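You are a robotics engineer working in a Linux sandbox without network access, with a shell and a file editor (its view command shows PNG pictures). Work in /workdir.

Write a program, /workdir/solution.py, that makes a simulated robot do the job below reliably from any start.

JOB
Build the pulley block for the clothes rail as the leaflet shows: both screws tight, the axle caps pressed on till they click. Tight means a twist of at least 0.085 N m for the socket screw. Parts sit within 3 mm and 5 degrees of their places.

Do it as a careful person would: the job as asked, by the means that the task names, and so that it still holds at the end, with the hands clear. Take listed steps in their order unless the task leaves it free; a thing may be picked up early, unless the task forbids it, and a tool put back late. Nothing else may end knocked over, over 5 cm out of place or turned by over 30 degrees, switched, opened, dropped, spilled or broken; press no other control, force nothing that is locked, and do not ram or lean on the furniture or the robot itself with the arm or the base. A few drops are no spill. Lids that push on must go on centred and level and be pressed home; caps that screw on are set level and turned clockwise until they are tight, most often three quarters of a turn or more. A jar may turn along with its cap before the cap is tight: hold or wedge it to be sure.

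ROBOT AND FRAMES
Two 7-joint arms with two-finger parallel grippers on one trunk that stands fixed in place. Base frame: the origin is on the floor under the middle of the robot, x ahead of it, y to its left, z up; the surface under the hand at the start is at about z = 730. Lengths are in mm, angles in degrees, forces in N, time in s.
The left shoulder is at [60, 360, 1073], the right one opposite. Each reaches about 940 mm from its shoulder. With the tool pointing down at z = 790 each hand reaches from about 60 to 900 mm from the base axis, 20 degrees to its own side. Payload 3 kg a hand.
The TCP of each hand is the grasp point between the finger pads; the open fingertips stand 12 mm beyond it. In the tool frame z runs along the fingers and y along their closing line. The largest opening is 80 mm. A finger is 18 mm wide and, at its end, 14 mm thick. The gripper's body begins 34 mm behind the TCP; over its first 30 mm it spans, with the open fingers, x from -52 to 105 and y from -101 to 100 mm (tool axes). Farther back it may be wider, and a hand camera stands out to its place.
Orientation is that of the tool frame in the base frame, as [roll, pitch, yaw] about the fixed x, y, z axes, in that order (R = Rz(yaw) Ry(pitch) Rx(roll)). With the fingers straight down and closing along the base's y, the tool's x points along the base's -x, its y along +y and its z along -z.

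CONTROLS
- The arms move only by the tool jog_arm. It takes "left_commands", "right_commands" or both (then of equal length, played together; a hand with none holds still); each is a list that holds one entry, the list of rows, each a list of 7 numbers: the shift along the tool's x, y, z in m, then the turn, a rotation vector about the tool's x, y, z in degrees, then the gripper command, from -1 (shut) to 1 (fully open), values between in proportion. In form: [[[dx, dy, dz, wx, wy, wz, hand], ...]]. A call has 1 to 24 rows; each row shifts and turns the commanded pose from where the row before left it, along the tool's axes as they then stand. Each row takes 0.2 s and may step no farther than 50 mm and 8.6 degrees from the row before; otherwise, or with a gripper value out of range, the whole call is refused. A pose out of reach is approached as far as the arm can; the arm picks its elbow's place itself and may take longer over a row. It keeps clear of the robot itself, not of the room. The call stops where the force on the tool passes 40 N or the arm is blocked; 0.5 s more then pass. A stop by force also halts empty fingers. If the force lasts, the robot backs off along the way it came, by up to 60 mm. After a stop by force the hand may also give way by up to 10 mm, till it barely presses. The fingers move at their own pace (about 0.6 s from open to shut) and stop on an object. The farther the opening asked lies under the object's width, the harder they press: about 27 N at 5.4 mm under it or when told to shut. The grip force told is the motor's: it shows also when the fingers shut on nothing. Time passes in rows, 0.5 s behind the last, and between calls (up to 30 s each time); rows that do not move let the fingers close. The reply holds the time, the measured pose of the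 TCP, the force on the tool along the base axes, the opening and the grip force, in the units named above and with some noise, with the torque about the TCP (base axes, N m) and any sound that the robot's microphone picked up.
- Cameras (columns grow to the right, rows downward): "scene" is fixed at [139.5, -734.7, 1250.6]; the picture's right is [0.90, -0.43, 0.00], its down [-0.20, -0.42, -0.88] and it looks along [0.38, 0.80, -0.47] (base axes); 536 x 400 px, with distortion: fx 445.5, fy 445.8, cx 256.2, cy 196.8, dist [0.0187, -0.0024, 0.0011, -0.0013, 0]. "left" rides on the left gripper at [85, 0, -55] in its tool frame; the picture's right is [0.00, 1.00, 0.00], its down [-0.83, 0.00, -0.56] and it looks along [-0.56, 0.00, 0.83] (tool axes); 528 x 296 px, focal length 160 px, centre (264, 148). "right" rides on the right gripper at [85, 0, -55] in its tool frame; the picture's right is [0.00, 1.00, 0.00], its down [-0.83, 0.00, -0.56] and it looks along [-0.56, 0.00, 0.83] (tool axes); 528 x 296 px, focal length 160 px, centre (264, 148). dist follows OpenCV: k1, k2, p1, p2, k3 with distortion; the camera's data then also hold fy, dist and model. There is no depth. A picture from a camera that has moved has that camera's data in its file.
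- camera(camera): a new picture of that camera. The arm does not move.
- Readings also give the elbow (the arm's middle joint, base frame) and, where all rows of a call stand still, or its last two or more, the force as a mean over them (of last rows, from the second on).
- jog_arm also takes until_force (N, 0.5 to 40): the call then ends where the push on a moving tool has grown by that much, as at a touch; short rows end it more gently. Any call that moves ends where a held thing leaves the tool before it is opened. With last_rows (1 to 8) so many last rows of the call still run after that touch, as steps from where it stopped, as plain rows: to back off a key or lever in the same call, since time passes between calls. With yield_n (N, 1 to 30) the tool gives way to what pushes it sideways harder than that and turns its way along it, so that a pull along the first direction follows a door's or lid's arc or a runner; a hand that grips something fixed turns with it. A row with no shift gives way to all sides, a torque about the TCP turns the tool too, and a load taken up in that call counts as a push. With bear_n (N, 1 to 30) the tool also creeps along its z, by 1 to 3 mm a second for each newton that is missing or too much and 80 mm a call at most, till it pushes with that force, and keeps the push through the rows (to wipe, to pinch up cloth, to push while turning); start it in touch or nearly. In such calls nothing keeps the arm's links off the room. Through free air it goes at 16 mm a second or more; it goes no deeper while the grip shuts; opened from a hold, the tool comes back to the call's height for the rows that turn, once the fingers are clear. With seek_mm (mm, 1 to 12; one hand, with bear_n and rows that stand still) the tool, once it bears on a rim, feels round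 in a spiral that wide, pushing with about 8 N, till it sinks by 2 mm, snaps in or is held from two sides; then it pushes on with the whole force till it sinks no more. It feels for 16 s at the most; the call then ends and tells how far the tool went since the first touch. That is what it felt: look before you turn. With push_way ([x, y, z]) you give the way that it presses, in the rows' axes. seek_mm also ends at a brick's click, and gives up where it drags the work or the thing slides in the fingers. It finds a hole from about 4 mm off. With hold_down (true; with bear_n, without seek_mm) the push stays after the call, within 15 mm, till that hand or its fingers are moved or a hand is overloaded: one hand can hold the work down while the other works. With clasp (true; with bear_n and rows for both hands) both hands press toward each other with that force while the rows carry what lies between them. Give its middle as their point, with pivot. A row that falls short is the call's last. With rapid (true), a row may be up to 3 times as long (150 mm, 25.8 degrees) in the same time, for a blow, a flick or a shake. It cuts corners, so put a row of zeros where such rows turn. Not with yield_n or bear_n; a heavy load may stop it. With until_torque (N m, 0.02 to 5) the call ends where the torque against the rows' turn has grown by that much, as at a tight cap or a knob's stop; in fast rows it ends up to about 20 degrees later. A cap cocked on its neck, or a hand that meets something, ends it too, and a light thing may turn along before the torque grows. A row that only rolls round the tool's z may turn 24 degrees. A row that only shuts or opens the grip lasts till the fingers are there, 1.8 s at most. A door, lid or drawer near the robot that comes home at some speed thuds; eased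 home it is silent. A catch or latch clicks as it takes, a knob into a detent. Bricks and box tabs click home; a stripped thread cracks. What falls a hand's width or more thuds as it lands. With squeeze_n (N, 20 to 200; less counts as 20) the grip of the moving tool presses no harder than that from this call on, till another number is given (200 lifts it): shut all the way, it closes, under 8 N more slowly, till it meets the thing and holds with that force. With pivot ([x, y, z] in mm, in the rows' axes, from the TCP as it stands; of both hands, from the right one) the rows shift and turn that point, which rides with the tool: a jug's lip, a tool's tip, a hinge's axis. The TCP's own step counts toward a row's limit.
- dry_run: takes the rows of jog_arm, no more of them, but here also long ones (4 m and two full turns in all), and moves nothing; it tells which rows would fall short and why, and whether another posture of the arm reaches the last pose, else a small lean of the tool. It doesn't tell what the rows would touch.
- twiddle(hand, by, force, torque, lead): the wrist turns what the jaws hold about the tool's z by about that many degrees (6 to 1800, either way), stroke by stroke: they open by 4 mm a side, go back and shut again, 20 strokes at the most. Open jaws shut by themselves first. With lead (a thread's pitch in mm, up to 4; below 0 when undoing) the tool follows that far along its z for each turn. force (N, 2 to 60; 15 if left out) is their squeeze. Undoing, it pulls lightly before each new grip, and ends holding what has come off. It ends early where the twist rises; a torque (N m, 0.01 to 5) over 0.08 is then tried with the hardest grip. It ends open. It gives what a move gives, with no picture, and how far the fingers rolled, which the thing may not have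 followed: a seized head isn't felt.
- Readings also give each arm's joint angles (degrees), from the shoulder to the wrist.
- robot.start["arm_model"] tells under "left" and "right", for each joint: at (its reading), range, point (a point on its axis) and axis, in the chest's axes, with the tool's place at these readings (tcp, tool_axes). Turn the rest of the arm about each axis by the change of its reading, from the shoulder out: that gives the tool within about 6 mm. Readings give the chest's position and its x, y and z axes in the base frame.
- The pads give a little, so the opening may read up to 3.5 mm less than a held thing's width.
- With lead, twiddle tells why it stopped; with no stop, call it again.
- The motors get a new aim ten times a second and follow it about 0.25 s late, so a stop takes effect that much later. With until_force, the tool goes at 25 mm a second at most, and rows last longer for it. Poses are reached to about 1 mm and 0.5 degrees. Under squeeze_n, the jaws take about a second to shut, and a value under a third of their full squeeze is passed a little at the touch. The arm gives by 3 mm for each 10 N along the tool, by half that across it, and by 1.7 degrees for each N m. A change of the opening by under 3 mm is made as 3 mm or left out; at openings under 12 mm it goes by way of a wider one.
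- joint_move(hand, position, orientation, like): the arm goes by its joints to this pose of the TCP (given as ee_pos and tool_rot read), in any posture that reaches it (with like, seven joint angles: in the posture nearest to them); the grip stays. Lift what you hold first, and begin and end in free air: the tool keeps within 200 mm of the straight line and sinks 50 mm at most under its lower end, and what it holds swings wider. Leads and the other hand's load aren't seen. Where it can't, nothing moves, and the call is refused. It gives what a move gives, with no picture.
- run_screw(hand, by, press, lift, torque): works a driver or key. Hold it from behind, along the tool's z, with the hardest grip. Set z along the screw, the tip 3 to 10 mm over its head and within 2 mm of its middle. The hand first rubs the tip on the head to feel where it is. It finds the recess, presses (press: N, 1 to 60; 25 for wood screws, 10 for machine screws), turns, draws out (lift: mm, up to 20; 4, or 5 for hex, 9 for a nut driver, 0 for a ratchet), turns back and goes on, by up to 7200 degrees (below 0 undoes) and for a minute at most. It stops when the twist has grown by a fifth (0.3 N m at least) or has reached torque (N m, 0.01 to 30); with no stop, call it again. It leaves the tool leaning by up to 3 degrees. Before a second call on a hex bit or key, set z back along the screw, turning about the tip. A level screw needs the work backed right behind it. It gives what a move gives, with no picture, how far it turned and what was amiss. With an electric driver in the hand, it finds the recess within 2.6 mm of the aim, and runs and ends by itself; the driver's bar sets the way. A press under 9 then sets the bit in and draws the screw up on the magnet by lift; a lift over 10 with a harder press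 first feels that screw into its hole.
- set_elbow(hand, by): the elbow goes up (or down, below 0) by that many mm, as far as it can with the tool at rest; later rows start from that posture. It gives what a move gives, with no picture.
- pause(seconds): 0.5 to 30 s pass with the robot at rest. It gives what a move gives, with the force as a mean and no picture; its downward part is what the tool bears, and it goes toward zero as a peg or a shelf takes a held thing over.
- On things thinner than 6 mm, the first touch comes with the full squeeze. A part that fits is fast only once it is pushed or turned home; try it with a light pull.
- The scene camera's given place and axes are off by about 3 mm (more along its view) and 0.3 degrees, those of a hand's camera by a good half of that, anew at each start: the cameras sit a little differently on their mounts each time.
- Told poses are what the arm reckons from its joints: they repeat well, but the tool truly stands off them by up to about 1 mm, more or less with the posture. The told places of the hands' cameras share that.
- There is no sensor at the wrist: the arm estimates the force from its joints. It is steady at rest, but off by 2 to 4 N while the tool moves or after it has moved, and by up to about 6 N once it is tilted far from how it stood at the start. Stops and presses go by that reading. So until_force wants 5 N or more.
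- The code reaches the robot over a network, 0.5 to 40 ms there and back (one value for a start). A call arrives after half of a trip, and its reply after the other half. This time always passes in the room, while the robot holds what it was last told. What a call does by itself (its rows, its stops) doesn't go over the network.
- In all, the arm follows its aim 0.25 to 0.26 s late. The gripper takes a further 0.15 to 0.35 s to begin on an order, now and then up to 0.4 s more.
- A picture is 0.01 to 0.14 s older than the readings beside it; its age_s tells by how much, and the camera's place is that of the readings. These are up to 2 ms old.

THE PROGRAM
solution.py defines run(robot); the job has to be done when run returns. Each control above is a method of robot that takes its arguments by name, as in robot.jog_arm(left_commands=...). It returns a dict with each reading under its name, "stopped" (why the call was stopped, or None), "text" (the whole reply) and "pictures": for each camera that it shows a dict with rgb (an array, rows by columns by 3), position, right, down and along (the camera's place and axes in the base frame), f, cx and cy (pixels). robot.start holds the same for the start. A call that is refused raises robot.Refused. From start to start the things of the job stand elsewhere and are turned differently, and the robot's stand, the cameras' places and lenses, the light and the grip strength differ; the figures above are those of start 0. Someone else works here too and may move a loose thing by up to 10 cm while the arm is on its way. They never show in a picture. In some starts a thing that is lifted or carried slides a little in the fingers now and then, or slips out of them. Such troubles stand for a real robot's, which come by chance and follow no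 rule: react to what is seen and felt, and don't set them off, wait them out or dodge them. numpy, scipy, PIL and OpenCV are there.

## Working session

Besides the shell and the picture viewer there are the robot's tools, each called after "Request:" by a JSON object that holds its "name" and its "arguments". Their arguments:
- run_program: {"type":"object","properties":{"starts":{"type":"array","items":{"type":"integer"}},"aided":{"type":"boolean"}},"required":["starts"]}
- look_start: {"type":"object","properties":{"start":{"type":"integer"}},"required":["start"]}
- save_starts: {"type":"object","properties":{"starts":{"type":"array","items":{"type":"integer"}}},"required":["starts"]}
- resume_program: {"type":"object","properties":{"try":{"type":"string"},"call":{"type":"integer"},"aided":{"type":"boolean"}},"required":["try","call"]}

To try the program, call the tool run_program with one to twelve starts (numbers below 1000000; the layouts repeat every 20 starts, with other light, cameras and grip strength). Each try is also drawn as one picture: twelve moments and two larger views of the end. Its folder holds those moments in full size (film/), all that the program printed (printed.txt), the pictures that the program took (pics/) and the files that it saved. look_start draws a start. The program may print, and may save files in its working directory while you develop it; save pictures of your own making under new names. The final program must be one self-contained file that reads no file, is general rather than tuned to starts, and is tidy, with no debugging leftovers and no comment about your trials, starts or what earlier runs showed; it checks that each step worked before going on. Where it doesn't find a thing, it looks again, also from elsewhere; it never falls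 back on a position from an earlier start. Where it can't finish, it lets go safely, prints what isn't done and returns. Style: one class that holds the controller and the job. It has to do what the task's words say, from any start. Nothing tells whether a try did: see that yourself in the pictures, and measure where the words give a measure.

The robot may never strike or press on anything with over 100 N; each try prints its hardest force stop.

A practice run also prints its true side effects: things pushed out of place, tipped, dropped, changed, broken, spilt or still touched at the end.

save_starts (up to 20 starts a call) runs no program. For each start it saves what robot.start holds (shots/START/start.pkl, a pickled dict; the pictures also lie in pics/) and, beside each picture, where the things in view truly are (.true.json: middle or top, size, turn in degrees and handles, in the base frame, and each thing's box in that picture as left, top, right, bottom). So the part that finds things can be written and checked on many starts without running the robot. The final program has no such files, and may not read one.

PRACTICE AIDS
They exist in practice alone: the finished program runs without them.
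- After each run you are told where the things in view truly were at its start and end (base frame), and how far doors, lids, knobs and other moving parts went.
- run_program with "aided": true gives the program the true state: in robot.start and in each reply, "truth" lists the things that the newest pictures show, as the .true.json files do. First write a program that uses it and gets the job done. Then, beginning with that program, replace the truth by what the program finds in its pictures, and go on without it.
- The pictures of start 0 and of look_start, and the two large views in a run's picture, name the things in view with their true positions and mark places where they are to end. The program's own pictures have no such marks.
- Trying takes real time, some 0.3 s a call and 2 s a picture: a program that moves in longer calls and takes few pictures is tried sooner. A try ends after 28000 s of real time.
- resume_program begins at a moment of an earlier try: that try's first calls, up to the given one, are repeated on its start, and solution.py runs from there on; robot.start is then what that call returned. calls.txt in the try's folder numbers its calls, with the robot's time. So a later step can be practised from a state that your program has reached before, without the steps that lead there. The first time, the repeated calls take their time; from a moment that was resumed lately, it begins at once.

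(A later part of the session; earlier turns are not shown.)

```bash
cd /workdir; sed -n 222,362p dev/p2.py
```

```text
    def insert(self, target):
        """Put the held thing into a seat and let go of it."""
        body = self.held.thing.body
        if not (self.push_in(self.sight(target)) if body.stands else self.feed(target)):
            raise RuntimeError(f'the {body.name} does not go into its seat')
        self.release()

    def push_in(self, target):
        """Push the held thing down, feeling for the way in where it lands on a rim; tells whether it went in."""
        if self.lower(target, 6) < 1.8 or self.lower(target, 9) < 1.8:
            return True
        self.jog([[0] * 7] * 3, bear_n=10, seek_mm=3, push_way=(-self.tool()[2, :3]).tolist())
        return self.lower(nudged(target, offset(target, self.tool() @ self.held.hold) * [1, 1, 0, 0, 0, 0]), 9) < 1.8

    def feed(self, target):
        """Peck a rod into its hole, as a steady push would shift it in the fingers; tells whether it went in."""
        depth, gaps = -clearance(self.terrain(), self.held.thing.body.rims, target), []
        for count in range(16):
            if count % 4 == 0:
                if gaps:
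                    self.held.hold = np.linalg.inv(self.tool()) @ raised(self.tool() @ self.held.hold, depth - min(gaps[-4:]))
                mouth = self.sight(target)
            gaps.append(self.lower(nudged(mouth, hop(count)), 6))
            if gaps[-1] < max(depth - 6, depth / 3):
                break
            self.move(raised(self.tool(), 2.5))
        else:
            return False
        floor = nudged(target, np.clip(offset(target, mouth), -0.4, 0.4))
        for count in range(14):
            if gaps[-1] > depth / 3:
                self.move(raised(self.tool(), 2.5))
                gaps.append(self.lower(nudged(floor, hop(count)), 6))
        return gaps[-1] <= depth / 3

    def lower(self, target, force):
        """Let the held thing down toward a pose till it meets something; gives the height that is left."""
        tool = target @ np.linalg.inv(self.held.hold)
        self.settle(tool)
        self.move(raised(tool, -2), stride=3, until_force=force)
        return self.tool()[2, 3] - tool[2, 3]

    def set_down(self, target):
        tool = target @ np.linalg.inv(self.held.hold)
        self.travel(tool)
        self.move(tool, stride=3, until_force=6)
        self.release()

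    def release(self):
        held, self.held = self.held, None
        held.thing.place = self.tool() @ held.hold
        held.thing.near = carry(held.thing.place, held.thing.body.middle)
        self.set_fingers(min(80, held.width + 10))

    def descend(self, tool):
        self.settle(tool)
        for force in 7, 11:
            self.move(tool, stride=4, until_force=force)
            if self.tool()[2, 3] < tool[2, 3] + 1.5:
                return
        raise RuntimeError('the hand met something on its way down')

    # Planning

    def strain(self, tool):
        """How awkward a pose is for the arm; infinite where it is out of range."""
        yaw, pitch, roll = tool_angles(self.hand, tool)
        turn = abs(yaw - easy_yaw(self.hand, tool[:3, 3]))
        if turn > 145 or abs(roll) > 20 or not -40 < pitch < 72 or reach_to(self.hand, tool[:3, 3]) > self.REACH:
            return np.inf
        return 0.03 * turn + 0.2 * max(0, turn - 110) + 0.5 * abs(pitch) + abs(roll) + self.attempt * 3 * self.chance.random()

    def surroundings(self, thing, place):
        """What stands round a thing at a place, widened by the room that the hand needs and that it likes."""
        terrain = self.terrain(thing)
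        cover = np.zeros_like(terrain)
        stamp(cover, thing.body, place)
        terrain[cover > 0] = TABLE
        return widened(terrain, 3), widened(terrain, 9)

    def grips(self, thing):
        """The ways to grip a thing where it lies, the best first."""
        body, found = thing.body, []
        near, roomy = self.surroundings(thing, thing.place)
        upright = lean_of(thing.place) < 45
        ends = [thing.place] + [thing.place @ pose(pitch=180)] * (body.two_ended and not upright)
        height = body.grip if upright else 0 if body.stands else body.solids[:, 6].max() - 6
        spare = 2.5 + 0.8 * (body.solids[:, 6].max() - height) * upright
        spins = body.spins if upright or not body.round else range(0, 360, 15)
        for place, spin, tilt in itertools.product(ends, spins, range(-180, 180, 5)):
            tool = place @ tool_pose((0, 0, height), spin, tilt)
            if tool[2, 2] > -0.5 or self.strain(tool) == np.inf:
                continue
            slant = np.clip(tool_angles(self.hand, tool)[1] / 20, -1, 1)
            across = carry(np.linalg.inv(tool) @ place, body.rims)[:, 1]
            tool = tool @ pose((4.5 * slant, (across.min() + across.max()) / 2, -5 - 2.5 * abs(slant)))
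            width = body.width if body.round else round(np.ptp(across))
            opening = min(80, np.ptp(across) + 14)
            points = hand_points(width, opening)
            rise = max(0, 1 - clearance(near, points, tool))
            tool = raised(tool, rise)
            hold = np.linalg.inv(tool) @ place
            if rise <= spare and distance(body, carry(np.linalg.inv(hold), GRIPPER)).min() > 1:
                cost = self.strain(tool) + 3 * rise + 20 * (clearance(roomy, points, tool) < 0)
                found.append(Record(cost=cost, thing=thing, tool=tool, hold=hold, width=width, opening=opening))
        return sorted(found, key=lambda grip: grip.cost)

    def ways_into(self, thing, seat, slack):
        """The ways to bring a thing straight into a seat, or to within a slack above it, the best first."""
        near, roomy = self.surroundings(thing, self.frame() @ pose(seat))
        ways = []
        for grip in self.grips(thing)[:40]:
            points = hand_points(grip.width, grip.width + 10)
            for turn in thing.body.turns:
                target = self.frame() @ pose(seat, turn)
                tool = target @ np.linalg.inv(grip.hold)
                cost = self.strain(tool)
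                rise = np.inf if cost == np.inf else max(0, 0.5 - clearance(near, points, tool))
                if rise <= slack:
                    swing = abs(tool_angles(self.hand, tool)[0] - tool_angles(self.hand, grip.tool)[0])
                    cost += grip.cost + 0.03 * swing + rise + 20 * (clearance(roomy, points, raised(tool, rise)) < 0)
                    ways.append(Record(**{**vars(grip), 'cost': cost, 'target': raised(target, rise)}))
        return sorted(ways, key=lambda way: way.cost)

    def ways_aside(self, thing):
        """The ways to move a thing to a free spot and to turn it toward how it should stand, the best first."""
        grips = self.grips(thing)
        wanted = 0 if thing.body.stands else 88
        grips.sort(key=lambda grip: 0.2 * grip.cost + min(abs(lean_of(tool_pose((0, 0, 0), 0, pitch) @ grip.hold) - wanted)
                                                          for pitch in range(-30, 51, 5)))
        return sorted((way for grip in grips[:6] for way in self.ways_down(grip)[:3]), key=lambda way: way.cost)

    def ways_down(self, grip):
        """The ways to set a thing down on a free spot of the board in a given grip, the best first."""
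        body, terrain, ways = grip.thing.body, self.terrain(grip.thing), []
        room = distance_transform_edt(terrain[::4, ::4] == BOARD).repeat(4, 0).repeat(4, 1) * 4
        spots = carry(self.frame(), grid(280, 20))
        spots = spots[[max(reach_to(hand, spot) for hand in SIDES) < self.REACH and spot[0] > 330 for spot in spots]]
        costs = np.linalg.norm(spots - grip.thing.near, axis=1) - 20 * np.minimum(heights_at(room, spots), body.radius + 45)
        spot, near = spots[np.argmin(costs)], widened(terrain, 6)
        points = hand_points(grip.width, grip.width + 10)
```

```bash
cd /workdir; cat dev/p1.py
```

```text
"""Builds the pulley block for the clothes rail. Lengths are in mm and angles in degrees."""
import itertools
from types import SimpleNamespace as Record

import cv2
import numpy as np
from scipy.ndimage import distance_transform_edt, maximum_filter1d
from scipy.spatial.distance import cdist
from scipy.spatial.transform import Rotation


TABLE, BOARD = 730, 742


def pose(position=(0, 0, 0), yaw=0, pitch=0, roll=0):
    matrix = np.eye(4)
    matrix[:3, :3] = Rotation.from_euler('xyz', [roll, pitch, yaw], degrees=True).as_matrix()
    matrix[:3, 3] = position
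    return matrix


def carry(matrix, points):
    return np.asarray(points, float) @ matrix[:3, :3].T + matrix[:3, 3]


def nudged(matrix, change):
    """Shift a pose (mm) and turn it about its own origin (degrees), in the outer frame's axes."""
    result = matrix.copy()
    result[:3, :3] = Rotation.from_rotvec(change[3:6], degrees=True).as_matrix() @ matrix[:3, :3]
    result[:3, 3] += change[:3]
    return result


def offset(start, end):
    """The change by which one pose is nudged into another."""
    turn = Rotation.from_matrix(end[:3, :3] @ start[:3, :3].T).as_rotvec(degrees=True)
    return np.r_[end[:3, 3] - start[:3, 3], turn]


def slab(x, y, z, radius=0):
    """An upright prism with rounded corners, given by its spans."""
    return (np.mean(x), np.mean(y), np.ptp(x) / 2, np.ptp(y) / 2, radius, *z)


def disc(radius, z, x=0, y=0):
    return (x, y, radius, radius, radius, *z)


def prism_distance(prisms, points, longer=0):
    x, y, half_x, half_y, radius, low, high = prisms.T
    dx = np.abs(points[..., 0, None] - x) - half_x + radius
    dy = np.abs(points[..., 1, None] - y) - half_y + radius
    side = np.hypot(np.maximum(dx, 0), np.maximum(dy, 0)) + np.minimum(np.maximum(dx, dy), 0) - radius
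    end = np.maximum(low - points[..., 2, None], points[..., 2, None] - high) - longer
    return (np.hypot(np.maximum(side, 0), np.maximum(end, 0)) + np.minimum(np.maximum(side, end), 0)).min(-1)


def distance(body, points):
    """Signed distance of points, in the body's own frame, from its surface."""
    outside = prism_distance(body.solids, points)
    if len(body.holes):
        return np.maximum(outside, -prism_distance(body.holes, points, longer=0.5))
    return outside


def outline(prism, spacing):
    """Points round a prism's foot and the directions of its rim there."""
    x, y, half_x, half_y, radius, low, _ = prism
    angles = np.radians([np.linspace(a, a + 90, 13) for a in (0, 90, 180, 270)])
    corners = np.array([[1, 1], [-1, 1], [-1, -1], [1, -1]]) * [half_x - radius, half_y - radius]
    path = (corners[:, None] + radius * np.stack([np.cos(angles), np.sin(angles)], -1)).reshape(-1, 2)
    path = np.vstack([path, path[:1]]) + [x, y]
    length = np.r_[0, np.cumsum(np.linalg.norm(np.diff(path, axis=0), axis=1))]
    count = max(12, int(length[-1] / spacing))
    marks = (np.arange(count) + 0.5) * length[-1] / count
    behind, ahead = (np.stack([np.interp(marks + d, length, path[:, 0]), np.interp(marks + d, length, path[:, 1]),
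                               np.full(count, low)], -1) for d in (-0.2, 0.2))
    return (behind + ahead) / 2, (ahead - behind) * length[-1] / count / 0.4


def shape(solids, holes=(), spacing=1.5, **facts):
    """A body of upright prisms with prisms cut out of it, and points along all their rims."""
    body = Record(solids=np.array(solids, float), holes=np.array(holes, float).reshape(-1, 7), spacing=spacing, **facts)
    body.outlines = [(prism, *outline(prism, spacing)) for prism in [*body.solids, *body.holes]]
    body.rims = np.vstack([points + [0, 0, lift] for prism, points, _ in body.outlines for lift in (0, prism[6] - prism[5])])
    body.steps = np.vstack([steps for _, _, steps in body.outlines for _ in range(2)])
    on_surface = np.abs(distance(body, body.rims)) < 0.2
    body.rims, body.steps = body.rims[on_surface], body.steps[on_surface]
    body.radius = np.linalg.norm(body.rims, axis=1).max()
    return body


def visible_edges(body, to_camera):
    """The rims and upright contours of a body that a camera can see: points and steps along them."""
    eye = np.linalg.inv(to_camera)[:3, 3]
    points, steps = [body.rims], [body.steps]
    for x, y, half_x, half_y, radius, low, high in body.solids:
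        corners = np.array([[1, 1], [-1, 1], [-1, -1], [1, -1]]) * [half_x - radius, half_y - radius] + [x, y]
        if radius:
            rays = eye[:2] - corners
            gaps = np.maximum(np.linalg.norm(rays, axis=1), radius)
            angles = np.arctan2(rays[:, 1], rays[:, 0]) + np.outer([1, -1], np.arccos(radius / gaps))
            corners = np.unique((corners + radius * np.stack([np.cos(angles), np.sin(angles)], -1)).reshape(-1, 2), axis=0)
        count = max(1, round((high - low) / body.spacing))
        heights = low + (np.arange(count) + 0.5) * (high - low) / count
        lines = np.array([[*corner, z] for corner in corners for z in heights])
        lines = lines[np.abs(distance(body, lines)) < 0.05]
        points.append(lines)
        steps.append(np.tile([0, 0, (high - low) / count], (len(lines), 1)))
    points, steps = np.vstack(points), np.vstack(steps)
    rays = eye - points
    rays /= np.linalg.norm(rays, axis=1, keepdims=True)
    marks = np.r_[0.6, np.arange(1.5, min(2 * body.radius, 45), 1.5)]
    seen = distance(body, points[:, None] + rays[:, None] * marks[:, None]).min(1) > -0.1
    return points[seen], steps[seen]


def pixels(view, points):
    """Where points in the camera's frame lie in the picture."""
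    return points[..., :2] / np.maximum(points[..., 2:], 1) * view.focal + view.centre


def sample(image, spots):
    flat = spots.reshape(-1, spots.shape[-2], 2).astype(np.float32)
    values = cv2.remap(image, flat, None, cv2.INTER_LINEAR, borderMode=cv2.BORDER_CONSTANT)
    return values.reshape(spots.shape[:-1] + image.shape[2:])


def heights_at(terrain, points):
    rows = np.clip(np.rint(points[..., 0]).astype(int), 0, terrain.shape[0] - 1)
    columns = np.clip(np.rint(points[..., 1]).astype(int) + terrain.shape[1] // 2, 0, terrain.shape[1] - 1)
    return terrain[rows, columns]


def prism_corners(prism):
    foot = outline(prism, 3)[0]
    return np.vstack([foot, foot + [0, 0, prism[6] - prism[5]]])


def stamp(terrain, body, place):
    """Raise the terrain, a map of heights with a cell for each square millimetre, to cover a body."""
    for prism in body.solids:
        points = carry(place, prism_corners(prism))
        cells = np.rint(points[:, 1::-1] + [terrain.shape[1] // 2, 0]).astype(np.int32)
        low, high = np.clip([cells.min(0), cells.max(0) + 1], [[0], [1]], np.array(terrain.shape[::-1]) - [[1], [0]])
        patch = terrain[low[1]:high[1], low[0]:high[0]]
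        cover = cv2.fillConvexPoly(np.zeros_like(patch), cv2.convexHull((cells - low).astype(np.int32)), points[:, 2].max())
        np.maximum(patch, cover, out=patch)


def hide(mask, view, points):
    """Blank the part of a picture that some points in the base frame enclose."""
    spots = pixels(view, carry(np.linalg.inv(view.camera), points))
    cv2.fillConvexPoly(mask, cv2.convexHull(np.clip(np.rint(spots), -4000, 4000).astype(np.int32)), 0)


def hide_body(mask, view, body, place, margin):
    for prism in body.solids:
        hide(mask, view, carry(place, prism_corners(prism + margin * np.array([0, 0, 1, 1, 1, -1, 1]))))


def drawn_edges(view, body, to_camera, terrain=None):
    """Visible edge points of a body with their pixels, normals and weights in the picture."""
    points, steps = visible_edges(body, to_camera)
    spots = pixels(view, carry(to_camera, points))
    along = pixels(view, carry(to_camera, points + steps)) - spots
    lengths = np.linalg.norm(along, axis=1) + 1e-6
    normals = along[:, ::-1] * [1, -1] / lengths[:, None]
    overlap = np.exp(-0.5 * cdist(spots, spots, 'sqeuclidean') / 1.2 ** 2) * (normals @ normals.T) ** 2 @ lengths
    weights = lengths / np.maximum(1, overlap / 3)
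    if terrain is not None:
        world = carry(view.camera @ to_camera, points)
        rays = world[:, None] + (view.camera[:3, 3] - world)[:, None] * np.linspace(0.005, 0.6, 50)[:, None]
        weights = weights * (heights_at(terrain, rays) < rays[..., 2] + 2).all(1)
    return Record(points=points, spots=spots, normals=normals, weights=weights)


def ramp(values, low, high):
    return np.clip((values - low) / (high - low), 0, 1)


def colour_maps(view, board_colour):
    """How much each pixel looks like each of the parts' materials, judged against the board."""
    logs = np.log(view.image + 6) - board_colour
    red, blue = logs[..., 0] - logs[..., 1], logs[..., 2] - logs[..., 1]
    window = int(np.clip(75 * view.focal / (view.camera[2, 3] - TABLE), 20, 100)) * 2 + 1
    around = np.log(cv2.medianBlur(view.image.astype(np.uint8), window) + 6.0) - board_colour
    bright = logs[..., 1] - around[..., 1]
    neutral = ramp(np.abs(red - blue), 0.4, 0.2) * ramp(np.abs(red + blue - 0.1), 0.3, 0.2)
    unlike = np.linalg.norm(logs - around - bright[..., None], axis=2)
    maps = {'red': ramp(red + blue, 0.25, 0.45) * ramp(red, 0.3, 0.5),
            'blue': ramp(blue, 0.14, 0.28),
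            'yellow': np.maximum(ramp(red + blue, -0.05, -0.25), ramp(bright, 0.5, 0.8) * ramp(red + blue, 0.06, 0)),
            'white': ramp(bright, 0.15, 0.4) * neutral,
            'black': ramp(bright, -0.15, -0.45) * neutral,
            'steel': np.maximum(ramp(np.abs(bright), 0.1, 0.3), ramp(unlike, 0.05, 0.12)) * neutral,
            'wood': ramp(bright, 0.1, 0.3) * ramp(red - blue, 0.15, 0.25)}
    return {name: values.astype(np.float32) for name, values in maps.items()}


def edge_support(views, body, place, shifts=np.zeros((1, 3)), reach=1.0, terrain=None):
    """For each shift of a body, the share of its edges in view that the pictures show, and their length."""
    shown, length = np.zeros(len(shifts)), np.zeros(len(shifts))
    for view in views:
        to_view = np.linalg.inv(view.camera)
        edges = drawn_edges(view, body, to_view @ place, terrain)
        spots = pixels(view, carry(to_view, carry(place, edges.points) + shifts[:, None]))
        sides = spots + reach * edges.normals, spots - reach * edges.normals
        first, second = (sample(view.image, side) for side in sides)
        contrast = (((first - second) / (first + second + 20)) ** 2).sum(-1)
        support = contrast / (contrast + 0.12 ** 2 * reach)
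        if view.colours:
            support *= 0.5 + 0.5 * np.maximum(*(sample(view.colours[body.colour], side) for side in sides))
        weights = edges.weights * (sample(view.clear, spots) > 0.99)
        shown += (support * weights).sum(1)
        length += weights.sum(1)
    return shown / (length + 10), length


def fit_edges(pairs, relative, spread, widths=(2.0, 1.0, 0.7), terrain=None):
    """Find the parameters under which the bodies' edges lie on the pictures' edges.

    pairs: (view, body); relative(parameters): each body's pose in its camera; spread: how far
    each parameter may be off; widths: the search range of each round, in pixels.
    """
    spread = np.asarray(spread, float)
    free = np.flatnonzero(spread)
    found = np.zeros(len(spread))
    for width in widths:
        offsets = np.arange(-3 * width - 1, 3 * width + 1.01, 0.25)
        moved = [relative(found + 0.01 * spread[k] * np.eye(len(spread))[k]) for k in free]
        slopes, profiles, weights = [], [], []
        for index, ((view, body), to_camera) in enumerate(zip(pairs, relative(found))):
            edges = drawn_edges(view, body, to_camera, terrain)
            slopes.append(np.stack([((pixels(view, carry(poses[index], edges.points)) - edges.spots) * edges.normals).sum(1)
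                                    for poses in moved], 1) * 100)
            colours = sample(view.image, edges.spots[:, None] + edges.normals[:, None] * offsets[:, None])
            rises = (colours[:, 4:] - colours[:, :-4]) / (colours.mean(1, keepdims=True) + 10)
            profiles.append(np.linalg.norm(rises, axis=2))
            weights.append(edges.weights * (sample(view.clear, edges.spots) > 0.99))
        slopes, profiles, weights = np.vstack(slopes), np.vstack(profiles), np.concatenate(weights)
        offsets, before = offsets[2:-2], found[free] / spread[free]
        change = np.zeros(len(free))
        for _ in range(12):
            near = np.exp(-0.5 * ((offsets - (slopes @ change)[:, None]) / width) ** 2)
            votes = (profiles / 0.12) ** 4 * near + 1e-9
            targets = votes @ offsets / votes.sum(1)
            strength = (profiles * near).max(1)
            trust = weights * strength ** 2 / (strength ** 2 + 0.15 ** 2)
            trust = trust / (1 + ((targets - slopes @ change) / width) ** 2) / width ** 2 * 0.2
            change = np.linalg.solve((slopes.T * trust) @ slopes + np.eye(len(free)), slopes.T @ (trust * targets) - before)
        found[free] += change * spread[free]
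    return found


def lean_of(place):
    """The angle between a pose's z axis and the vertical."""
    return np.degrees(np.arccos(np.clip(place[2, 2], -1, 1)))


def grid(span, step):
    marks = np.arange(-(span // step), span // step + 1) * step
    return np.array([(x, y, 0.0) for x in marks for y in marks])


def settle_on_edges(views, body, place, spread, terrain):
    """Refine a pose; gives it with the share and the length of its edges that the pictures show."""
    spread = [*spread[:5], 0 if body.round and lean_of(place) % 180 < 1 else spread[5]]
    change = fit_edges([(view, body) for view in views],
                       lambda change: [np.linalg.inv(view.camera) @ nudged(place, change) for view in views],
                       spread, terrain=terrain)
    place = nudged(place, change)
    share, length = edge_support(views, body, place, terrain=terrain)
    return Record(body=body, place=place, middle=carry(place, body.middle), share=share[0],
                  merit=(share[0] - 0.3) * length[0] ** 0.5, seat=None, level=not spread[3])


def confirm(views, body, place, terrain, span=3):
    """Find a body within a few millimetres of a pose that it is expected to have."""
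    shifts = grid(span, 1)
    best = shifts[np.argmax(edge_support(views, body, place, shifts, terrain=terrain)[0])]
    return settle_on_edges(views, body, nudged(place, [*best, 0, 0, 0]), [2, 2, 0.5, 0, 0, 3], terrain)


def recognise(views, body, near, terrain, span):
    """Find how a body rests near a point: standing, lying, upside down or leaning on something."""
    ground = cv2.erode(terrain, np.ones((5, 5)))
    uneven = np.ptp(heights_at(terrain, near + grid(body.radius + 3, 3))) > 3
    step = np.mean([np.linalg.norm(view.camera[:3, 3] - near) / view.focal for view in views]) * 1.5
    shifts, guesses = grid(span, step), []
    for stable, attitude in [(True, a) for a in body.rests] + [(False, a) for a in body.leans if uneven]:
        rims, places = carry(attitude, body.rims), near - carry(attitude, body.middle) + shifts
        places[:, 2] = (heights_at(ground, rims[::2] + places[:, None]) - rims[::2, 2]).max(1)
        place = nudged(attitude, [*np.median(places, 0), 0, 0, 0])
        share, length = edge_support(views, body, place, places - place[:3, 3], reach=1.8)
        merits = (share - 0.3) * length ** 0.5
        guesses.append((merits.max(), stable, nudged(attitude, [*places[np.argmax(merits)], 0, 0, 0])))
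    guesses.sort(key=lambda guess: -guess[0])
    fits = [settle_on_edges(views, body, place, [3, 3, 0.5, 0, 0, 8], terrain)
            for _, _, place in [guess for guess in guesses if guess[1]][:4]]
    for _, _, place in [guess for guess in guesses if not guess[1]][:4]:
        fit = settle_on_edges(views, body, place, [3, 3, 3, 8, 8, 8], terrain)
        fit.merit *= 0.92
        if min(abs(lean_of(fit.place) - lean_of(rest)) for rest in body.rests) > 8:
            fits.append(fit)
    fits.sort(key=lambda fit: -fit.merit)
    fits[0].rivals = fits[1:]  # DEV
    return fits[0]


def fit_held(view, body, tool, hold):
    """How a thing sits in the fingers, from a picture: it may have slid down or tilted between the pads."""
    pads, slides = tool @ pose((0, 0, 5)), np.arange(0, 0.5 if body is SCREW else 12.5, 0.5)
    shares, lengths = edge_support([view], body, tool @ hold, np.outer(slides, [0, 0, -1]))
    slide = slides[np.argmax(shares * (lengths + 10) / (lengths[0] + 10) + 0.05 * (slides == 0))]
    guess = np.linalg.inv(pads) @ raised(tool @ hold, -slide)
    spread = [0.7, 0.7, 0.5, 2, 2, 0] if slide else [0.7, 0.7, 0.3, 0.5, 0.5, 0]
    if body.shank:
        # A thin shiny shank is judged by its hue alone, as its highlight would pass for an edge.
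        hues = 100 * ((view.image + 15) / (view.image.mean(2, keepdims=True) + 15)) ** 2
        view, body = Record(**{**vars(view), 'image': hues, 'colours': None}), body.shank
        sway = np.degrees(2 / carry(guess, body.rims)[:, 2].max())
        spread = [0.3, 0.5, 0, sway, sway, 0]
    change = fit_edges([(view, body)], lambda change: [np.linalg.inv(view.camera) @ pads @ nudged(np.eye(4), change) @ guess],
                       spread, (2, 1.4, 1, 0.7))
    return np.linalg.inv(tool) @ pads @ nudged(np.eye(4), change) @ guess


def favour_news(view, earlier):
    """Play down the colours in a picture wherever an earlier one from the same place showed the same."""
    now, before = (np.log(image + 6) for image in (view.image, earlier.image))
    window = np.ones((3, 3))
    now -= cv2.medianBlur(np.uint8(np.clip(128 + 100 * (now - before), 0, 255)), 31) / np.float32(100) - 1.28
    change = np.maximum(now - cv2.dilate(before, window), cv2.erode(before, window) - now).max(2)
    news = cv2.dilate(ramp(change, 0.06, 0.15), window)
    view.colours = {name: colour * (0.25 + 0.75 * news) for name, colour in view.colours.items()}


def colour_peaks(views, body, area, known, count):
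    """The cells of an area (rows by columns of base points, 3 mm apart) most like a body in colour."""
    total, seen = np.zeros(area.shape[:2], np.float32), np.zeros(area.shape[:2], np.float32)
    for view in views:
        colour = view.colours[body.colour].copy()
        for other in known:
            if other.body.colour == body.colour:
                hide_body(colour, view, other.body, other.place, 2.5)
        spots = pixels(view, carry(np.linalg.inv(view.camera), area))
        weight = sample(view.clear, spots) / (((area - view.camera[:3, 3]) ** 2).sum(-1) / 300 ** 2)
        total += sample(colour, spots) * weight
        seen += weight
    likeness = total / (seen + 0.05) * (area[..., 2] < 800)
    size = min(body.radius, 25) / 3
    likeness = cv2.GaussianBlur(likeness, (0, 0), 0.55 * size) - 0.5 * cv2.GaussianBlur(likeness, (0, 0), 1.5 * size)
    peaks = []
    while len(peaks) < count and likeness.max() > 0.06:
        peaks.append(area[np.unravel_index(np.argmax(likeness), likeness.shape)])
        likeness[np.linalg.norm(area - peaks[-1], axis=2) < 1.3 * body.radius] = 0
    return peaks


def best_views(views, point):
    """The pictures in the order of how well they show a point."""
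    def drawback(view):
        spot = pixels(view, carry(np.linalg.inv(view.camera), [point]))
        return np.linalg.norm(view.camera[:3, 3] - point) + 1000 * (sample(view.clear, spot)[0] < 0.9)
    return sorted(views, key=drawback)


def hand_view(shot, tool, width, mount, board_colour):
    """A hand camera's picture with the camera's pose and a mask of what the fingers leave clear."""
    told = pose(shot['position'])
    told[:3, :3] = Rotation.from_matrix(np.stack([shot['right'], shot['down'], shot['along']], 1)).as_matrix()
    view = Record(image=cv2.GaussianBlur(np.float32(shot['rgb']), (0, 0), 0.6), focal=shot['f'],
                  centre=np.array([shot['cx'], shot['cy']]) - 0.5, tool=tool, told=told, camera=told @ mount, colours=None)
    view.clear = np.zeros(view.image.shape[:2], np.float32)
    view.clear[2:-16, 2:-2] = 1
    for side in 1, -1:
        finger = [[x, side * (width / 2 + y), z] for x in (-11, 11) for y, z in ((-1, 13), (17, 13), (-1, -36), (30, -36))]
        hide(view.clear, view, carry(tool, finger))
    if board_colour is not None:
        view.colours = colour_maps(view, board_colour)
    return view


def colour_of(views, points):
    """The median hue that the pictures show at some points, as logarithms against green."""
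    logs = []
    for view in views:
        spots = pixels(view, carry(np.linalg.inv(view.camera), points))
        logs.append(np.log(sample(view.image, spots) + 6)[sample(view.clear, spots) > 0.99])
    logs = np.vstack(logs)
    return np.median(logs - logs[:, 1:2], 0)
```

```bash
cd /workdir; cat dev/devlog.py dev/build.py dev/lg.sh dev/ins.py dev/rp.py dev/t_tip.py dev/t_held4.py dev/x_inhand.py; ls; ls tries 2>/dev/null | tail -30
```

```text
import pickle as _pickle, time as _time, traceback as _tb


def _install_logging():
    L = open('log.txt', 'w', buffering=1)
    S = Record(n=0, truth={}, b=None, pics=[], crops=[], depth=0, t0=_time.process_time())
    np.set_printoptions(suppress=True, precision=1, linewidth=200)
    def log(*a): print('%4d %6.1f' % (S.n, S.b.reading['clock']), *a, file=L)
    def things(r):
        T = r.get('truth')
        return [] if T is None else T['things'] if isinstance(T, dict) else T
    def truth_of(name, p):
        c = [t for t in S.truth.values() if t['name'] == name]
        if not c: return ''
        t = min(c, key=lambda t: np.linalg.norm(np.array(t['centre']) - p))
        return 'truth-est %s tilt %d yaw %d' % (np.array(t['centre']) - p, t['tilt'], t['yaw'])
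    def centre(body, place): return carry(place, {'hanging eye': (0, 16.25, 0), 'hex screwdriver': (0, 0, -29), 'upper cheek': (0, 2, 0), 'lower cheek': (0, 2, 0)}.get(body.name, (0, 0, 0)))
    class Spy:
        def __init__(s, r): s.r = r; s.start = r.start; s.Refused = r.Refused
        def __getattr__(s, name):
            def call(**kw):
                S.n += 1
                if S.b.reading['clock'] > LIMIT: raise TimeoutError('dev limit')
                r = getattr(s.r, name)(**kw); b = S.b; h = b.hand
                if things(r): S.truth = dict(enumerate(things(r)))
                extra = ' | '.join(l for l in r['text'].split('\n') if not l.startswith(('left', 'right', 'chest', 'clock', 'truth')))
                if name == 'jog_arm':
                    b.reading = r; held = ''
                    if b.held: held = 'HELD ' + truth_of(b.held.thing.body.name, centre(b.held.thing.body, b.tool() @ b.held.hold))
                    log('  jog', h[0], len(kw[h + '_commands'][0]), {k: v for k, v in kw.items() if 'comm' not in k} or '', np.array(r[h + '_ee_pos']), tool_angles(h, b.tool()),
                        'F', r[h + '_contact_force'], 'Mz', r[h + '_moment'][2], 'w', r[h + '_width'], held, extra[:110])
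                elif name == 'camera':
                    S.pics.append(dict(n=S.n, hand=h, tool=b.tool(), width=b.read('width'), mount=b.mount[h], colour=b.board_colour.get(h), truth=things(r),
                                       shot={k: v for k, v in r['pictures'][h].items() if k != 'rgb'}, frame=b.frames.get(h),
                                       held=b.held and (b.held.thing.body.name, b.held.hold), things=[(t.body.name, t.place) for t in b.things]))
                    log('  pic', len(S.pics) - 1, h)
                else: log('  ' + name, {k: v for k, v in r.items() if k not in ('text', 'truth', 'pictures')}, r['text'][:300])
                return r
            return call
    def crop(views, fit, title):
        for view in views[-3:]:
            e = drawn_edges(view, fit.body, np.linalg.inv(view.camera) @ fit.place)
            if not len(e.spots): continue
            c = (e.spots.max(0) + e.spots.min(0)) / 2; k = min(4, 150 / (np.ptp(e.spots, axis=0).max() + 12))
            M = np.float32([[-k, 0, 80 + k * c[0]], [0, -k, 80 + k * c[1]]])
            im = (255 * np.clip(cv2.warpAffine(view.image, M, (160, 160), flags=cv2.INTER_CUBIC) / 255, 0, 1) ** 0.65).astype(np.uint8)
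            for u in (e.spots @ M[:, :2].T + M[:, 2])[::2]:
                if 0 <= u[0] < 159 and 0 <= u[1] < 159: im[int(u[1] + .5), int(u[0] + .5)] = (255, 0, 255)
            cv2.putText(im, '%d %s %.2f' % (S.n, title, fit.share), (1, 11), 0, .38, (0, 255, 255), 1)
            S.crops.append(im)
    def wrap_fit(name):
        f = globals()[name]
        def g(views, body, *a, **k):
            t = _time.process_time(); fit = f(views, body, *a, **k); p = centre(body, fit.place)
            log('   ', name, len(views), body.name, p, 'moved', (fit.place - a[0])[:3, 3] if name == 'confirm' else '', 'lean %.0f share %.2f merit %.1f' % (lean_of(fit.place), fit.share, fit.merit),
                [(round(lean_of(g.place)), round(float(g.merit), 1)) for g in getattr(fit, 'rivals', [])[:3]] or '', truth_of(body.name, p), '%.1fs' % (_time.process_time() - t))
            if fit.share > .3 or name == 'confirm': crop(views if name != 'confirm' or len(views) < 3 else [], fit, name[:3])
            return fit
        globals()[name] = g
    wrap_fit('confirm'); wrap_fit('recognise')
    def wrap(name, after=None):
        f = getattr(PulleyBuilder, name)
        def g(b, *a, **k):
            log(name.upper(), b.hand, *[getattr(x, 'name', None) or getattr(getattr(x, 'body', None), 'name', None) or (x if isinstance(x, (tuple, str)) else '') for x in a])
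            try: r = f(b, *a, **k)
            except Exception as e:
                if not getattr(e, 'seen', 0): log('SNAG', repr(e)); e.seen = 1
                raise
            if after: after(b, r, *a)
            return r
        setattr(PulleyBuilder, name, g)
    for name in ('fit', 'run_in', 'tighten', 'return_driver', 'press', 'find', 'insert', 'set_down', 'check_seated', 'spot_loose_parts', 'cover', 'search'): wrap(name)
    def wrap_held():
        f = fit_held
        def g(view, body, tool, hold):
            H = f(view, body, tool, hold); P = tool @ H; tip = [0, 0, body.solids[:, 5].min()]; sh = edge_support([view], body, P)[0][0]
            log('    sight', body.name, 'tip', (carry(P, tip) - carry(tool @ hold, tip)), 'lean %.1f share %.2f' % (lean_of(P), sh), truth_of(body.name, centre(body, P)))
            crop([view], Record(body=body, place=P, share=sh), 'held'); return H
        globals()['fit_held'] = g
    wrap_held()
    wrap('sight', lambda b, r, target, *a: log('    host', offset(target, r)[[0, 1, 5]]))
    wrap('take', lambda b, r, thing, ways, views: log('  ways', len(ways), ways and ('cost %.0f' % ways[0].cost, tool_angles(b.hand, ways[0].tool), tool_angles(b.hand, ways[0].target @ np.linalg.inv(ways[0].hold)), 'lean %.0f' % lean_of(ways[0].target))))
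    wrap('calibrate', lambda b, r: log('  mount', b.mount[b.hand][:3, 3], 'frame', b.frame()[:2, 3], '%.2f' % np.degrees(b.frame()[1, 0]), truth_of('lower cheek', carry(b.frame(), (0, 2, 748))), 'score', match_bench.score))
    def run(robot):
        b = S.b = PulleyBuilder(Spy(robot)); b.log = log; b.S = S
        try: MAIN(b)
        except Exception: log(_tb.format_exc()); print(_tb.format_exc()[-1200:])
        finally:
            log('END cpu %.0f' % (_time.process_time() - S.t0))
            _pickle.dump(S.pics, open('pics.pkl', 'wb'))
            for k in range(0, len(S.crops), 60):
                c = S.crops[k:k + 60]; c += [c[0] * 0] * (-len(c) % 10)
                cv2.imwrite('crops%d.jpg' % (k // 60), np.vstack([np.hstack(c[i:i + 10]) for i in range(0, len(c), 10)])[..., ::-1])
    globals()['run'] = run


LIMIT = 1500
PulleyBuilder.ATTEMPTS = 4
def MAIN(b): b.build()


_install_logging()
"""build.py [final | extra.py]"""
import sys, os
os.chdir(os.path.dirname(os.path.abspath(__file__)))
text = '\n\n\n'.join(open(f).read().strip('\n') for f in ('p1.py', 'p_shapes.py', 'p_hand.py', 'p_bench.py', 'p2.py')) + '\n'
open('core.py', 'w').write(text)
if sys.argv[1:] == ['final']:
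    text = ''.join(l for l in text.splitlines(True) if not l.rstrip().endswith('# DEV'))
else:
    text += '\n\n' + open('devlog.py').read() + ''.join('\n\n' + open(f).read() for f in sys.argv[1:])
compile(text, 'solution.py', 'exec')
open('../solution.py', 'w').write(text)
print(len(text.splitlines()), 'lines')
#!/bin/bash
# lg.sh RUN FROM TO
awk -v a=$2 -v b=$3 '$1>=a && $1<=b' /workdir/runs/$1/log.txt | grep -v -E "  pic |dry_run" | sed -e "s/{'bear_n': 8}/B/; s/{'until_force': \([0-9]*\)}/U\1/; s/HELD truth-est/H/; s/truth-est/T/; s/  */ /g; s/jog //; s/stopped in row.*/STOP/; s/ Mz [-0-9.]* / /; s/array//g; s/ lean 0 / /; s/ [0-9.]*s$//; s/\[ /[/g" | cut -c1-${4:-170}
import sys,re,collections
R=collections.defaultdict(list)
for r in sys.argv[1:]:
    cur=None;name=None
    for l in open(f'/workdir/runs/{r}/log.txt'):
        if ' TAKE ' in l: name=' '.join(l.split('TAKE')[1].split()[1:])
        if ' INSERT ' in l: cur=[''];R[name].append(cur);continue
        if cur is not None:
            if 'seek_mm' in l: cur[0]+='S'
            elif 'until_force' in l: cur[0]+='p'
            elif '  pic ' in l: cur[0]+='.'
            elif 'SNAG' in l: cur[0]+='!';cur=None
            elif re.search(r' (CHECK_SEATED|FIND|FIT) ',l): cur=None
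for k,v in R.items(): print(k,' '.join(c[0] for c in v))
from core import *
import pickle, time
from PIL import Image
np.set_printoptions(suppress=True, precision=1, linewidth=200)
BODY={b.name:b for b in (LOWER_CHEEK,UPPER_CHEEK,AXLE,SCREW,BUSH,LARGE_SHEAVE,SMALL_SHEAVE,SPACER,CAP,EYE,DRIVER)}
def pics(run):
    import glob,os
    fs=sorted((f for f in glob.glob(f'/workdir/runs/{run}/pics/*.png') if not os.path.basename(f).startswith('000_')),key=lambda f:(int(os.path.basename(f).split('_')[0]),f))
    L=pickle.load(open(f'/workdir/runs/{run}/pics.pkl','rb'))
    if len(fs)!=len(L): print('pics mismatch',run,len(fs),len(L))
    return {p['n']:{**p,'run':run,'file':f} for p,f in zip(L,fs)}
def view(p,mount=None,colour=None):
    import glob
    shot={k:np.array(v) if isinstance(v,list) else v for k,v in p['shot'].items()}
    shot['rgb']=np.array(Image.open(p['file']).convert('RGB'))
    v=hand_view(shot,p['tool'],p['width'],p['mount'] if mount is None else mount,p['colour'] if colour is None else colour); v.rgb=shot['rgb']; v.tool=p['tool']; return v
def terrain(p,without=None):
    t=np.full((1100,1400),TABLE,np.float32); stamp(t,FIXTURES,p['frame'])
    for n,pl in p['things']:
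        if pl is not None and not (without is not None and np.linalg.norm(pl[:3,3]-without[1][:3,3])<4 and n==without[0]): stamp(t,BODY[n],pl)
    return t
def overlay(V,items,k=3,gamma=.7):
    im=cv2.resize(V.rgb,None,fx=k,fy=k,interpolation=cv2.INTER_CUBIC); im=(255*(im/255.)**gamma).astype(np.uint8)
    for body,T in items:
        e=drawn_edges(V,body,np.linalg.inv(V.camera)@T)
        for u in (e.spots+.5)*k-.5:
            if 0<=u[0]<im.shape[1] and 0<=u[1]<im.shape[0]: cv2.circle(im,tuple(np.round(u*16).astype(int)),10,(255,0,255),-1,cv2.LINE_AA,4)
    return im[::-1,::-1].copy()
def crop(V,items,c,k,h,w):
    im=overlay(V,items,k); u=pixels(V,carry(np.linalg.inv(V.camera),[c]))[0]; x,y=(528-u[0])*k,(296-u[1])*k
    return cv2.warpAffine(im,np.float32([[1,0,w/2-x],[0,1,h/2-y]]),(w,h))
from rp import *
import sys, vt
def fit_tip(view, body, tool, hold):
    logs = np.log(view.image + 6) - np.log(cv2.medianBlur(np.uint8(view.image), 15) + 6.0)
    hue = logs - logs.mean(2, keepdims=True)
    rod = np.tanh(np.hypot(np.linalg.norm(hue, axis=2) / 0.12, logs.mean(2) / 0.5)).astype(np.float32)
    r, end = body.solids[np.argmin(body.solids[:, 5])][[2, 5]]
    place = tool @ hold
    sways = np.array([(x, y, 0) for x in np.arange(-8, 10, .2) for y in np.arange(-4, 4, .2)])
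    tips = carry(place, (0, 0, end)) + sways @ tool[:3, :3].T
    to_cam = np.linalg.inv(view.camera)
    spots = pixels(view, carry(to_cam, tips))
    k = view.focal / carry(to_cam, tips[len(tips) // 2])[2]
    # template in pixels: the rod comes from below in the picture
    us, vs = np.meshgrid(np.arange(-6, 6.1, .5), np.arange(-6, 6.1, .5))
    d = np.hypot(us, np.minimum(vs, 0) * SQ) - r * k
    w = -d * np.exp(-0.5 * (d / 1.2) ** 2) * np.where(vs > 0, 0.4, 1)
    w[w > 0] /= w[w > 0].sum(); w[w < 0] /= -w[w < 0].sum()
    sc = sample(rod, spots[:, None] + np.stack([us, vs], -1).reshape(-1, 2)) @ w.ravel()
    b = np.argmax(sc - 0.001 * (sways ** 2).sum(1))
    return sways[b], sc[b], spots[b], rod
SQ=1.3
ims=[]
for r in sys.argv[3:]:
    k=0
    for n,p in pics(r).items():
        if p['held'] and p['held'][0] in sys.argv[1].split(',') and k<int(sys.argv[2]):
            k+=1; V=view(p); body=BODY[p['held'][0]]
            if k==1 or (n,r[-3:]) in((267,'112'),(302,'109')): H0=p['held'][1]
            if body is DRIVER and k==1 and r[-3:]=='109': H0=pose((0,0,-1.1))@H0
            T=p['tool']@H0
            s,sc,u,rod=fit_tip(V,body,p['tool'],H0)
            tr=min((t for t in p['truth'] if t['name']==body.name),key=lambda t:np.linalg.norm(t['centre']-T[:3,3]))
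            R=p['tool'][:3,:3]; ce=(0,0,-29*(body is DRIVER))
            print(r[-3:],n,'tip',s[:2],'%.2f'%sc,'tilt',tr['tilt'],'T(tool)',(tr['centre']-carry(T,ce))@R)
            V.rgb=np.uint8(255*rod[...,None].repeat(3,2)); im=overlay(V,[],6,1); cv2.circle(im,(int((527.5-u[0])*6),int((295.5-u[1])*6)),3,(255,0,255),-1); y=(100,160) if body is not DRIVER else (135,195)
            im=im[y[0]*6:y[1]*6,(264-14)*6:(264+14)*6]; ims.append(im.copy()); cv2.putText(ims[-1],r[-3:]+' '+str(n),(5,20),0,.7,(0,255,255),2)
vt.save('/tmp/a.png',ims[:48],12)
from rp import *
import sys, vt
ims=[]
for r in sys.argv[3:]:
    k=0
    for n,p in pics(r).items():
        if p['held'] and p['held'][0] in sys.argv[1].split(',') and k<int(sys.argv[2]):
            k+=1; V=view(p); body=BODY[p['held'][0]]
            if k==1 or (n,r[-3:]) in((267,'112'),(302,'109')): H0=p['held'][1]
            if body is DRIVER and k==1 and r[-3:]=='109': H0=pose((0,0,-1.1))@H0
            T=p['tool']@H0
            H=fit_held(V,body,p['tool'],H0); P=p['tool']@H
            tr=min((t for t in p['truth'] if t['name']==body.name),key=lambda t:np.linalg.norm(t['centre']-P[:3,3]))
            R=p['tool'][:3,:3]; ce=(0,0,-29*(body is DRIVER)); tip=[0,0,body.solids[:,5].min()]
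            print(r[-3:],n,'tip',(carry(P,tip)-carry(T,tip))@R,'lean %.1f/%d'%(lean_of(P),tr['tilt']),'T(tool)',(tr['centre']-carry(T,ce))@R,(tr['centre']-carry(P,ce))@R)
            im=overlay(V,[(body.shank,P)],6); y=(80,150) if body is not DRIVER else (125,195)
            im=im[y[0]*6:y[1]*6,(264-14)*6:(264+14)*6]; ims.append(im.copy()); cv2.putText(ims[-1],r[-3:]+' '+str(n),(5,20),0,.7,(0,255,255),2)
vt.save('/tmp/a.png',ims[:36],12)
def MAIN(b):
    b.attempt = 0
    b.prepare()
    def thing_of(body): return next(t for t in b.things if t.body is body)
    for body, spots in ((SCREW, [(98, 71, 764 + 23), (98, -65, 764 + 23)]), (DRIVER, [(20, -164, 792 + 98)])):
        t = thing_of(body)
        b.fetch(t, t.home)
        for spot in spots:
            target = b.frame() @ pose(spot)
            target[:3, :3] = b.held.origin[:3, :3]
            tool = target @ np.linalg.inv(b.held.hold)
            b.travel(tool); b.settle(tool); b.picture()
            for h in 8, 4:
                b.move(raised(tool, h), stride=4); b.picture()
        b.insert(b.held.origin); b.release()
    for body, seat in STACK[0], STACK[2], STACK[4], STACK[6], STACK[7]:
        t = next(t for t in b.things if t.body is body)
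        if not b.fetch(t, seat): continue
        tool = b.held.target @ np.linalg.inv(b.held.hold)
        b.travel(tool); b.settle(tool); b.picture()
        b.insert(b.held.target); b.release(); b.check_seated(t, seat)
a.png
b.png
dev
layouts.txt
m0.png
m1.png
pics
runs
shots
solution.py
start0
```

```bash
cd /workdir; grep -n "def " dev/p2_v1.py | head -60; awk '/def run_in/,/def press/' dev/p2_v1.py; awk '/def insert/,/def set_down/' dev/p2_v1.py; ls runs | tail -30; cat layouts.txt | head -40
```

```text
13:    def __init__(self, robot):
30:    def build(self):
45:    def persist(self, title, step, *arguments):
55:    def prepare(self):
65:    def fit(self, body, seat):
78:    def fetch(self, thing, seat):
96:    def check_seated(self, thing, seat):
106:    def run_in(self, seat):
118:    def tighten(self, seat):
144:    def return_driver(self):
152:    def press(self, seat):
164:    def let_go(self):
175:    def take(self, thing, ways, views):
200:    def insert(self, target):
214:    def set_down(self, target):
220:    def release(self):
226:    def descend(self, tool):
236:    def strain(self, tool):
244:    def surroundings(self, thing, place):
252:    def grips(self, thing):
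279:    def ways_into(self, thing, seat, slack):
296:    def ways_aside(self, thing):
304:    def ways_down(self, grip):
325:    def frame(self):
328:    def terrain(self, without=None):
335:    def picture(self):
339:    def find_bench(self):
349:    def furnish(self, frame):
357:    def survey(self, stations):
364:    def calibrate(self):
382:    def candidates(self, views, body, count):
397:    def spot_loose_parts(self, views):
406:    def find(self, thing, seat):
421:    def inspect(self, thing, point, seat):
441:    def look_round(self, thing, point):
459:    def read(self, name, hand=None):
462:    def tool(self, hand=None):
465:    def use(self, hand):
470:    def park(self):
473:    def airway(self):
477:    def course(self, start, end, spacing):
484:    def travel(self, target, opening=None):
503:    def settle(self, tool):
510:    def move(self, target, stride=30, rest=0, **options):
513:    def set_fingers(self, opening):
517:    def rows_through(self, path, stride, swing=8):
529:    def commands(self, rows):
533:    def can_go(self, poses):
537:    def follow_aim(self, rows, exact):
545:    def jog(self, rows, **options):
561:def run(robot):
    def run_in(self, seat):
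        """Turn a screw in with the fingertips, in strokes of two thirds of a turn, till it meets the cheek."""
        point = carry(self.frame(), [*seat[:2], TIGHT_HEAD + 8])
        start = tool_pose(point, easy_yaw(self.hand, point) + 120)
        self.travel(start, 20)
        self.descend(start)
        turn = np.array([0, 0, 24 / 360, 0, 0, 24])
        stroke = [[0] * 7] + [[*turn, 0]] * 10 + [[0] * 6 + [20]] + [[*-turn, 20]] * 10
        for _ in range(10):
            if self.jog(stroke):
                raise RuntimeError('the hand was stopped in a stroke')

    def tighten(self, seat):
        """Set the driver into a screw and turn till the twist is well over what is asked."""
        driver = next(thing for thing in self.things if thing.body is DRIVER)
        if not self.held:
            self.fetch(driver, driver.home)
        head = carry(self.frame(), [*seat[:2], TIGHT_HEAD])
        hold = self.held.hold
        start = tool_pose(head, easy_yaw(self.hand, head) + 130)
        start[:3, 3] += head - carry(start @ hold, DRIVER_TIP)
        stroke = hold @ pose(yaw=-12) @ np.linalg.inv(hold)
        self.travel(start)
        self.settle(start)
        self.move(self.tool() @ stroke, rest=3)
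        idle, width, twists = self.read('moment')[2], self.read('width'), [0]
        self.move(raised(start @ stroke, -5), stride=2, until_force=6)
        for count in range(21):
            self.move(self.tool() @ stroke, rest=3, bear_n=8)
            twists.append(self.read('moment')[2] - idle)
            depth = head[2] - carry(self.tool() @ hold, DRIVER_TIP)[2]
            if depth > 1.5 and (np.mean(twists[-2:]) > 0.28 or self.read('width') > width + 0.7):
                self.move(self.tool() @ hold @ pose(yaw=6) @ np.linalg.inv(hold), rest=1)
                return
            if count == 7 and depth < 1.5:
                self.jog([[0] * 7] * 3, bear_n=8, seek_mm=4)
        raise RuntimeError('the screw is not tight yet')

    def return_driver(self):
        driver = next(thing for thing in self.things if thing.body is DRIVER)
        if not self.held:
            self.fetch(driver, driver.home)
        self.insert(self.held.origin)
        self.release()
        self.check_seated(driver, driver.home)

    def press(self, seat):
    def insert(self, target):
        """Lower the held thing into a seat; where it lands on a rim, feel for the way in."""
        tool = target @ np.linalg.inv(self.held.hold)
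        self.travel(tool)
        self.settle(tool)
        for force, feel in (6, False), (9, False), (9, True):
            if feel:
                self.jog([[0] * 7] * 3, bear_n=10, seek_mm=4)
                tool[:2, 3] = self.tool()[:2, 3]
            self.move(raised(tool, -2), stride=3, until_force=force)
            if self.tool()[2, 3] < tool[2, 3] + 1.8:
                return
        raise RuntimeError(f'the {self.held.thing.body.name} stays {self.tool()[2, 3] - tool[2, 3]:.0f} mm above its seat')

    def set_down(self, target):
003_start0
004_start0
005_start0
006_start0
007_start0
008_start0
009_start0
010_start0
011_start24
011_start25
011_start29
011_start32
013_start40
014_start60
014_start62
014_start64
014_start65
014_start67
014_start69
014_start72
014_start77
015_start62
015_start65
015_start67
016_start64
017_start100
017_start104
017_start109
017_start112
017_start117
--- 0 [487.0, 246.2, 980.1] [-180.0, 0.0, 180.0] [563.3, -173.2, 1080.0] [-180.0, 0.0, -180.0] [0.1, 0.0, 1072.9] [ 139.5 -734.7 1250.6] (400, 536, 3) 445.5 160.1 160.1 (296, 528, 3)
    axle [395.0, 165.0, 769.0] [10.0, 10.0, 46.0] -90.0 0
    axle [450.0, 165.0, 769.0] [10.0, 10.0, 46.0] -90.0 0
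    axle cap [306.0, -115.0, 748.0] [19.0, 19.0, 13.0] -177.0 0
    axle cap [483.0, -209.0, 748.0] [19.0, 19.0, 13.0] 33.0 0
    flanged bush [277.0, 128.0, 751.0] [24.0, 24.0, 18.0] 54.0 0
    flanged bush [376.0, -12.0, 751.0] [24.0, 24.0, 18.0] 100.0 0
    hanging eye [471.0, 339.0, 741.0] [63.0, 30.0, 22.0] -49.0 0
    hex screwdriver [540.0, -255.0, 815.0] [28.0, 28.0, 138.0] -90.0 0
    large sheave [606.0, 285.0, 749.0] [50.0, 50.0, 15.0] -171.0 0
    lower cheek [475.0, 1.0, 748.0] [178.0, 52.0, 12.0] -90.0 0
    pulley board [445.0, 0.0, 760.0] [580.0, 370.0, 60.0] -90.0 0
    small sheave [585.0, 192.0, 749.0] [40.0, 40.0, 15.0] 137.0 0
    socket screw [445.0, -165.0, 769.0] [10.0, 10.0, 46.0] -90.0 0
    socket screw [495.0, -165.0, 769.0] [10.0, 10.0, 46.0] -90.0 0
    spacer [364.0, -314.0, 741.0] [20.0, 20.0, 22.0] 142.0 0
    upper cheek [573.0, 1.0, 758.0] [178.0, 52.0, 12.0] -90.0 0
--- 1 [551.8, 233.1, 1073.1] [-180.0, 0.0, -179.9] [512.8, -217.3, 991.6] [-180.0, -0.1, 180.0] [-0.1, -0.0, 1073.2] [  195.4 -1156.5  1198. ] (400, 536, 3) 550.1 160.1 160.1 (296, 528, 3)
    axle [395.0, 165.0, 769.0] [10.0, 10.0, 46.0] -90.0 0
    axle [450.0, 165.0, 769.0] [10.0, 10.0, 46.0] -90.0 0
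    axle cap [381.0, -210.0, 748.0] [19.0, 19.0, 13.0] 69.0 0
    axle cap [461.0, -346.0, 736.0] [19.0, 19.0, 13.0] -120.0 0
    flanged bush [376.0, 312.0, 739.0] [24.0, 24.0, 18.0] 107.0 0
    flanged bush [302.0, 29.0, 751.0] [24.0, 24.0, 18.0] -95.0 0
    hanging eye [303.0, 122.0, 753.0] [63.0, 30.0, 22.0] -144.0 0
    hex screwdriver [540.0, -255.0, 815.0] [28.0, 28.0, 138.0] -90.0 0
    large sheave [607.0, 289.0, 749.0] [50.0, 50.0, 15.0] -106.0 0
    lower cheek [475.0, 1.0, 748.0] [178.0, 52.0, 12.0] -90.0 0
    pulley board [445.0, 0.0, 760.0] [580.0, 370.0, 60.0] -90.0 0
    small sheave [524.0, 324.0, 737.0] [40.0, 40.0, 15.0] -62.0 0
    socket screw [445.0, -165.0, 769.0] [10.0, 10.0, 46.0] -90.0 0
    socket screw [495.0, -165.0, 769.0] [10.0, 10.0, 46.0] -90.0 0
    spacer [305.0, -99.0, 753.0] [20.0, 20.0, 22.0] 123.0 0
    upper cheek [573.0, 1.0, 758.0] [178.0, 52.0, 12.0] -90.0 0
--- 2 [516.3, 90.0, 985.8] [180.0, 0.0, -179.9] [533.0, -258.8, 1023.7] [-180.0, 0.0, -180.0] [-0.1, -0.0, 1072.9] [ 105.3 -888.1 1172.6] (400, 536, 3) 511.8 160.1 160.1 (296, 528, 3)
    axle [395.0, 115.0, 769.0] [10.0, 10.0, 46.0] -90.0 0
    axle [450.0, 115.0, 769.0] [10.0, 10.0, 46.0] -90.0 0
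    axle cap [379.0, -403.0, 736.0] [19.0, 19.0, 13.0] 23.0 0
    axle cap [444.0, -391.0, 736.0] [19.0, 19.0, 13.0] -114.0 0
    flanged bush [274.0, 46.0, 751.0] [24.0, 24.0, 18.0] -74.0 0
```

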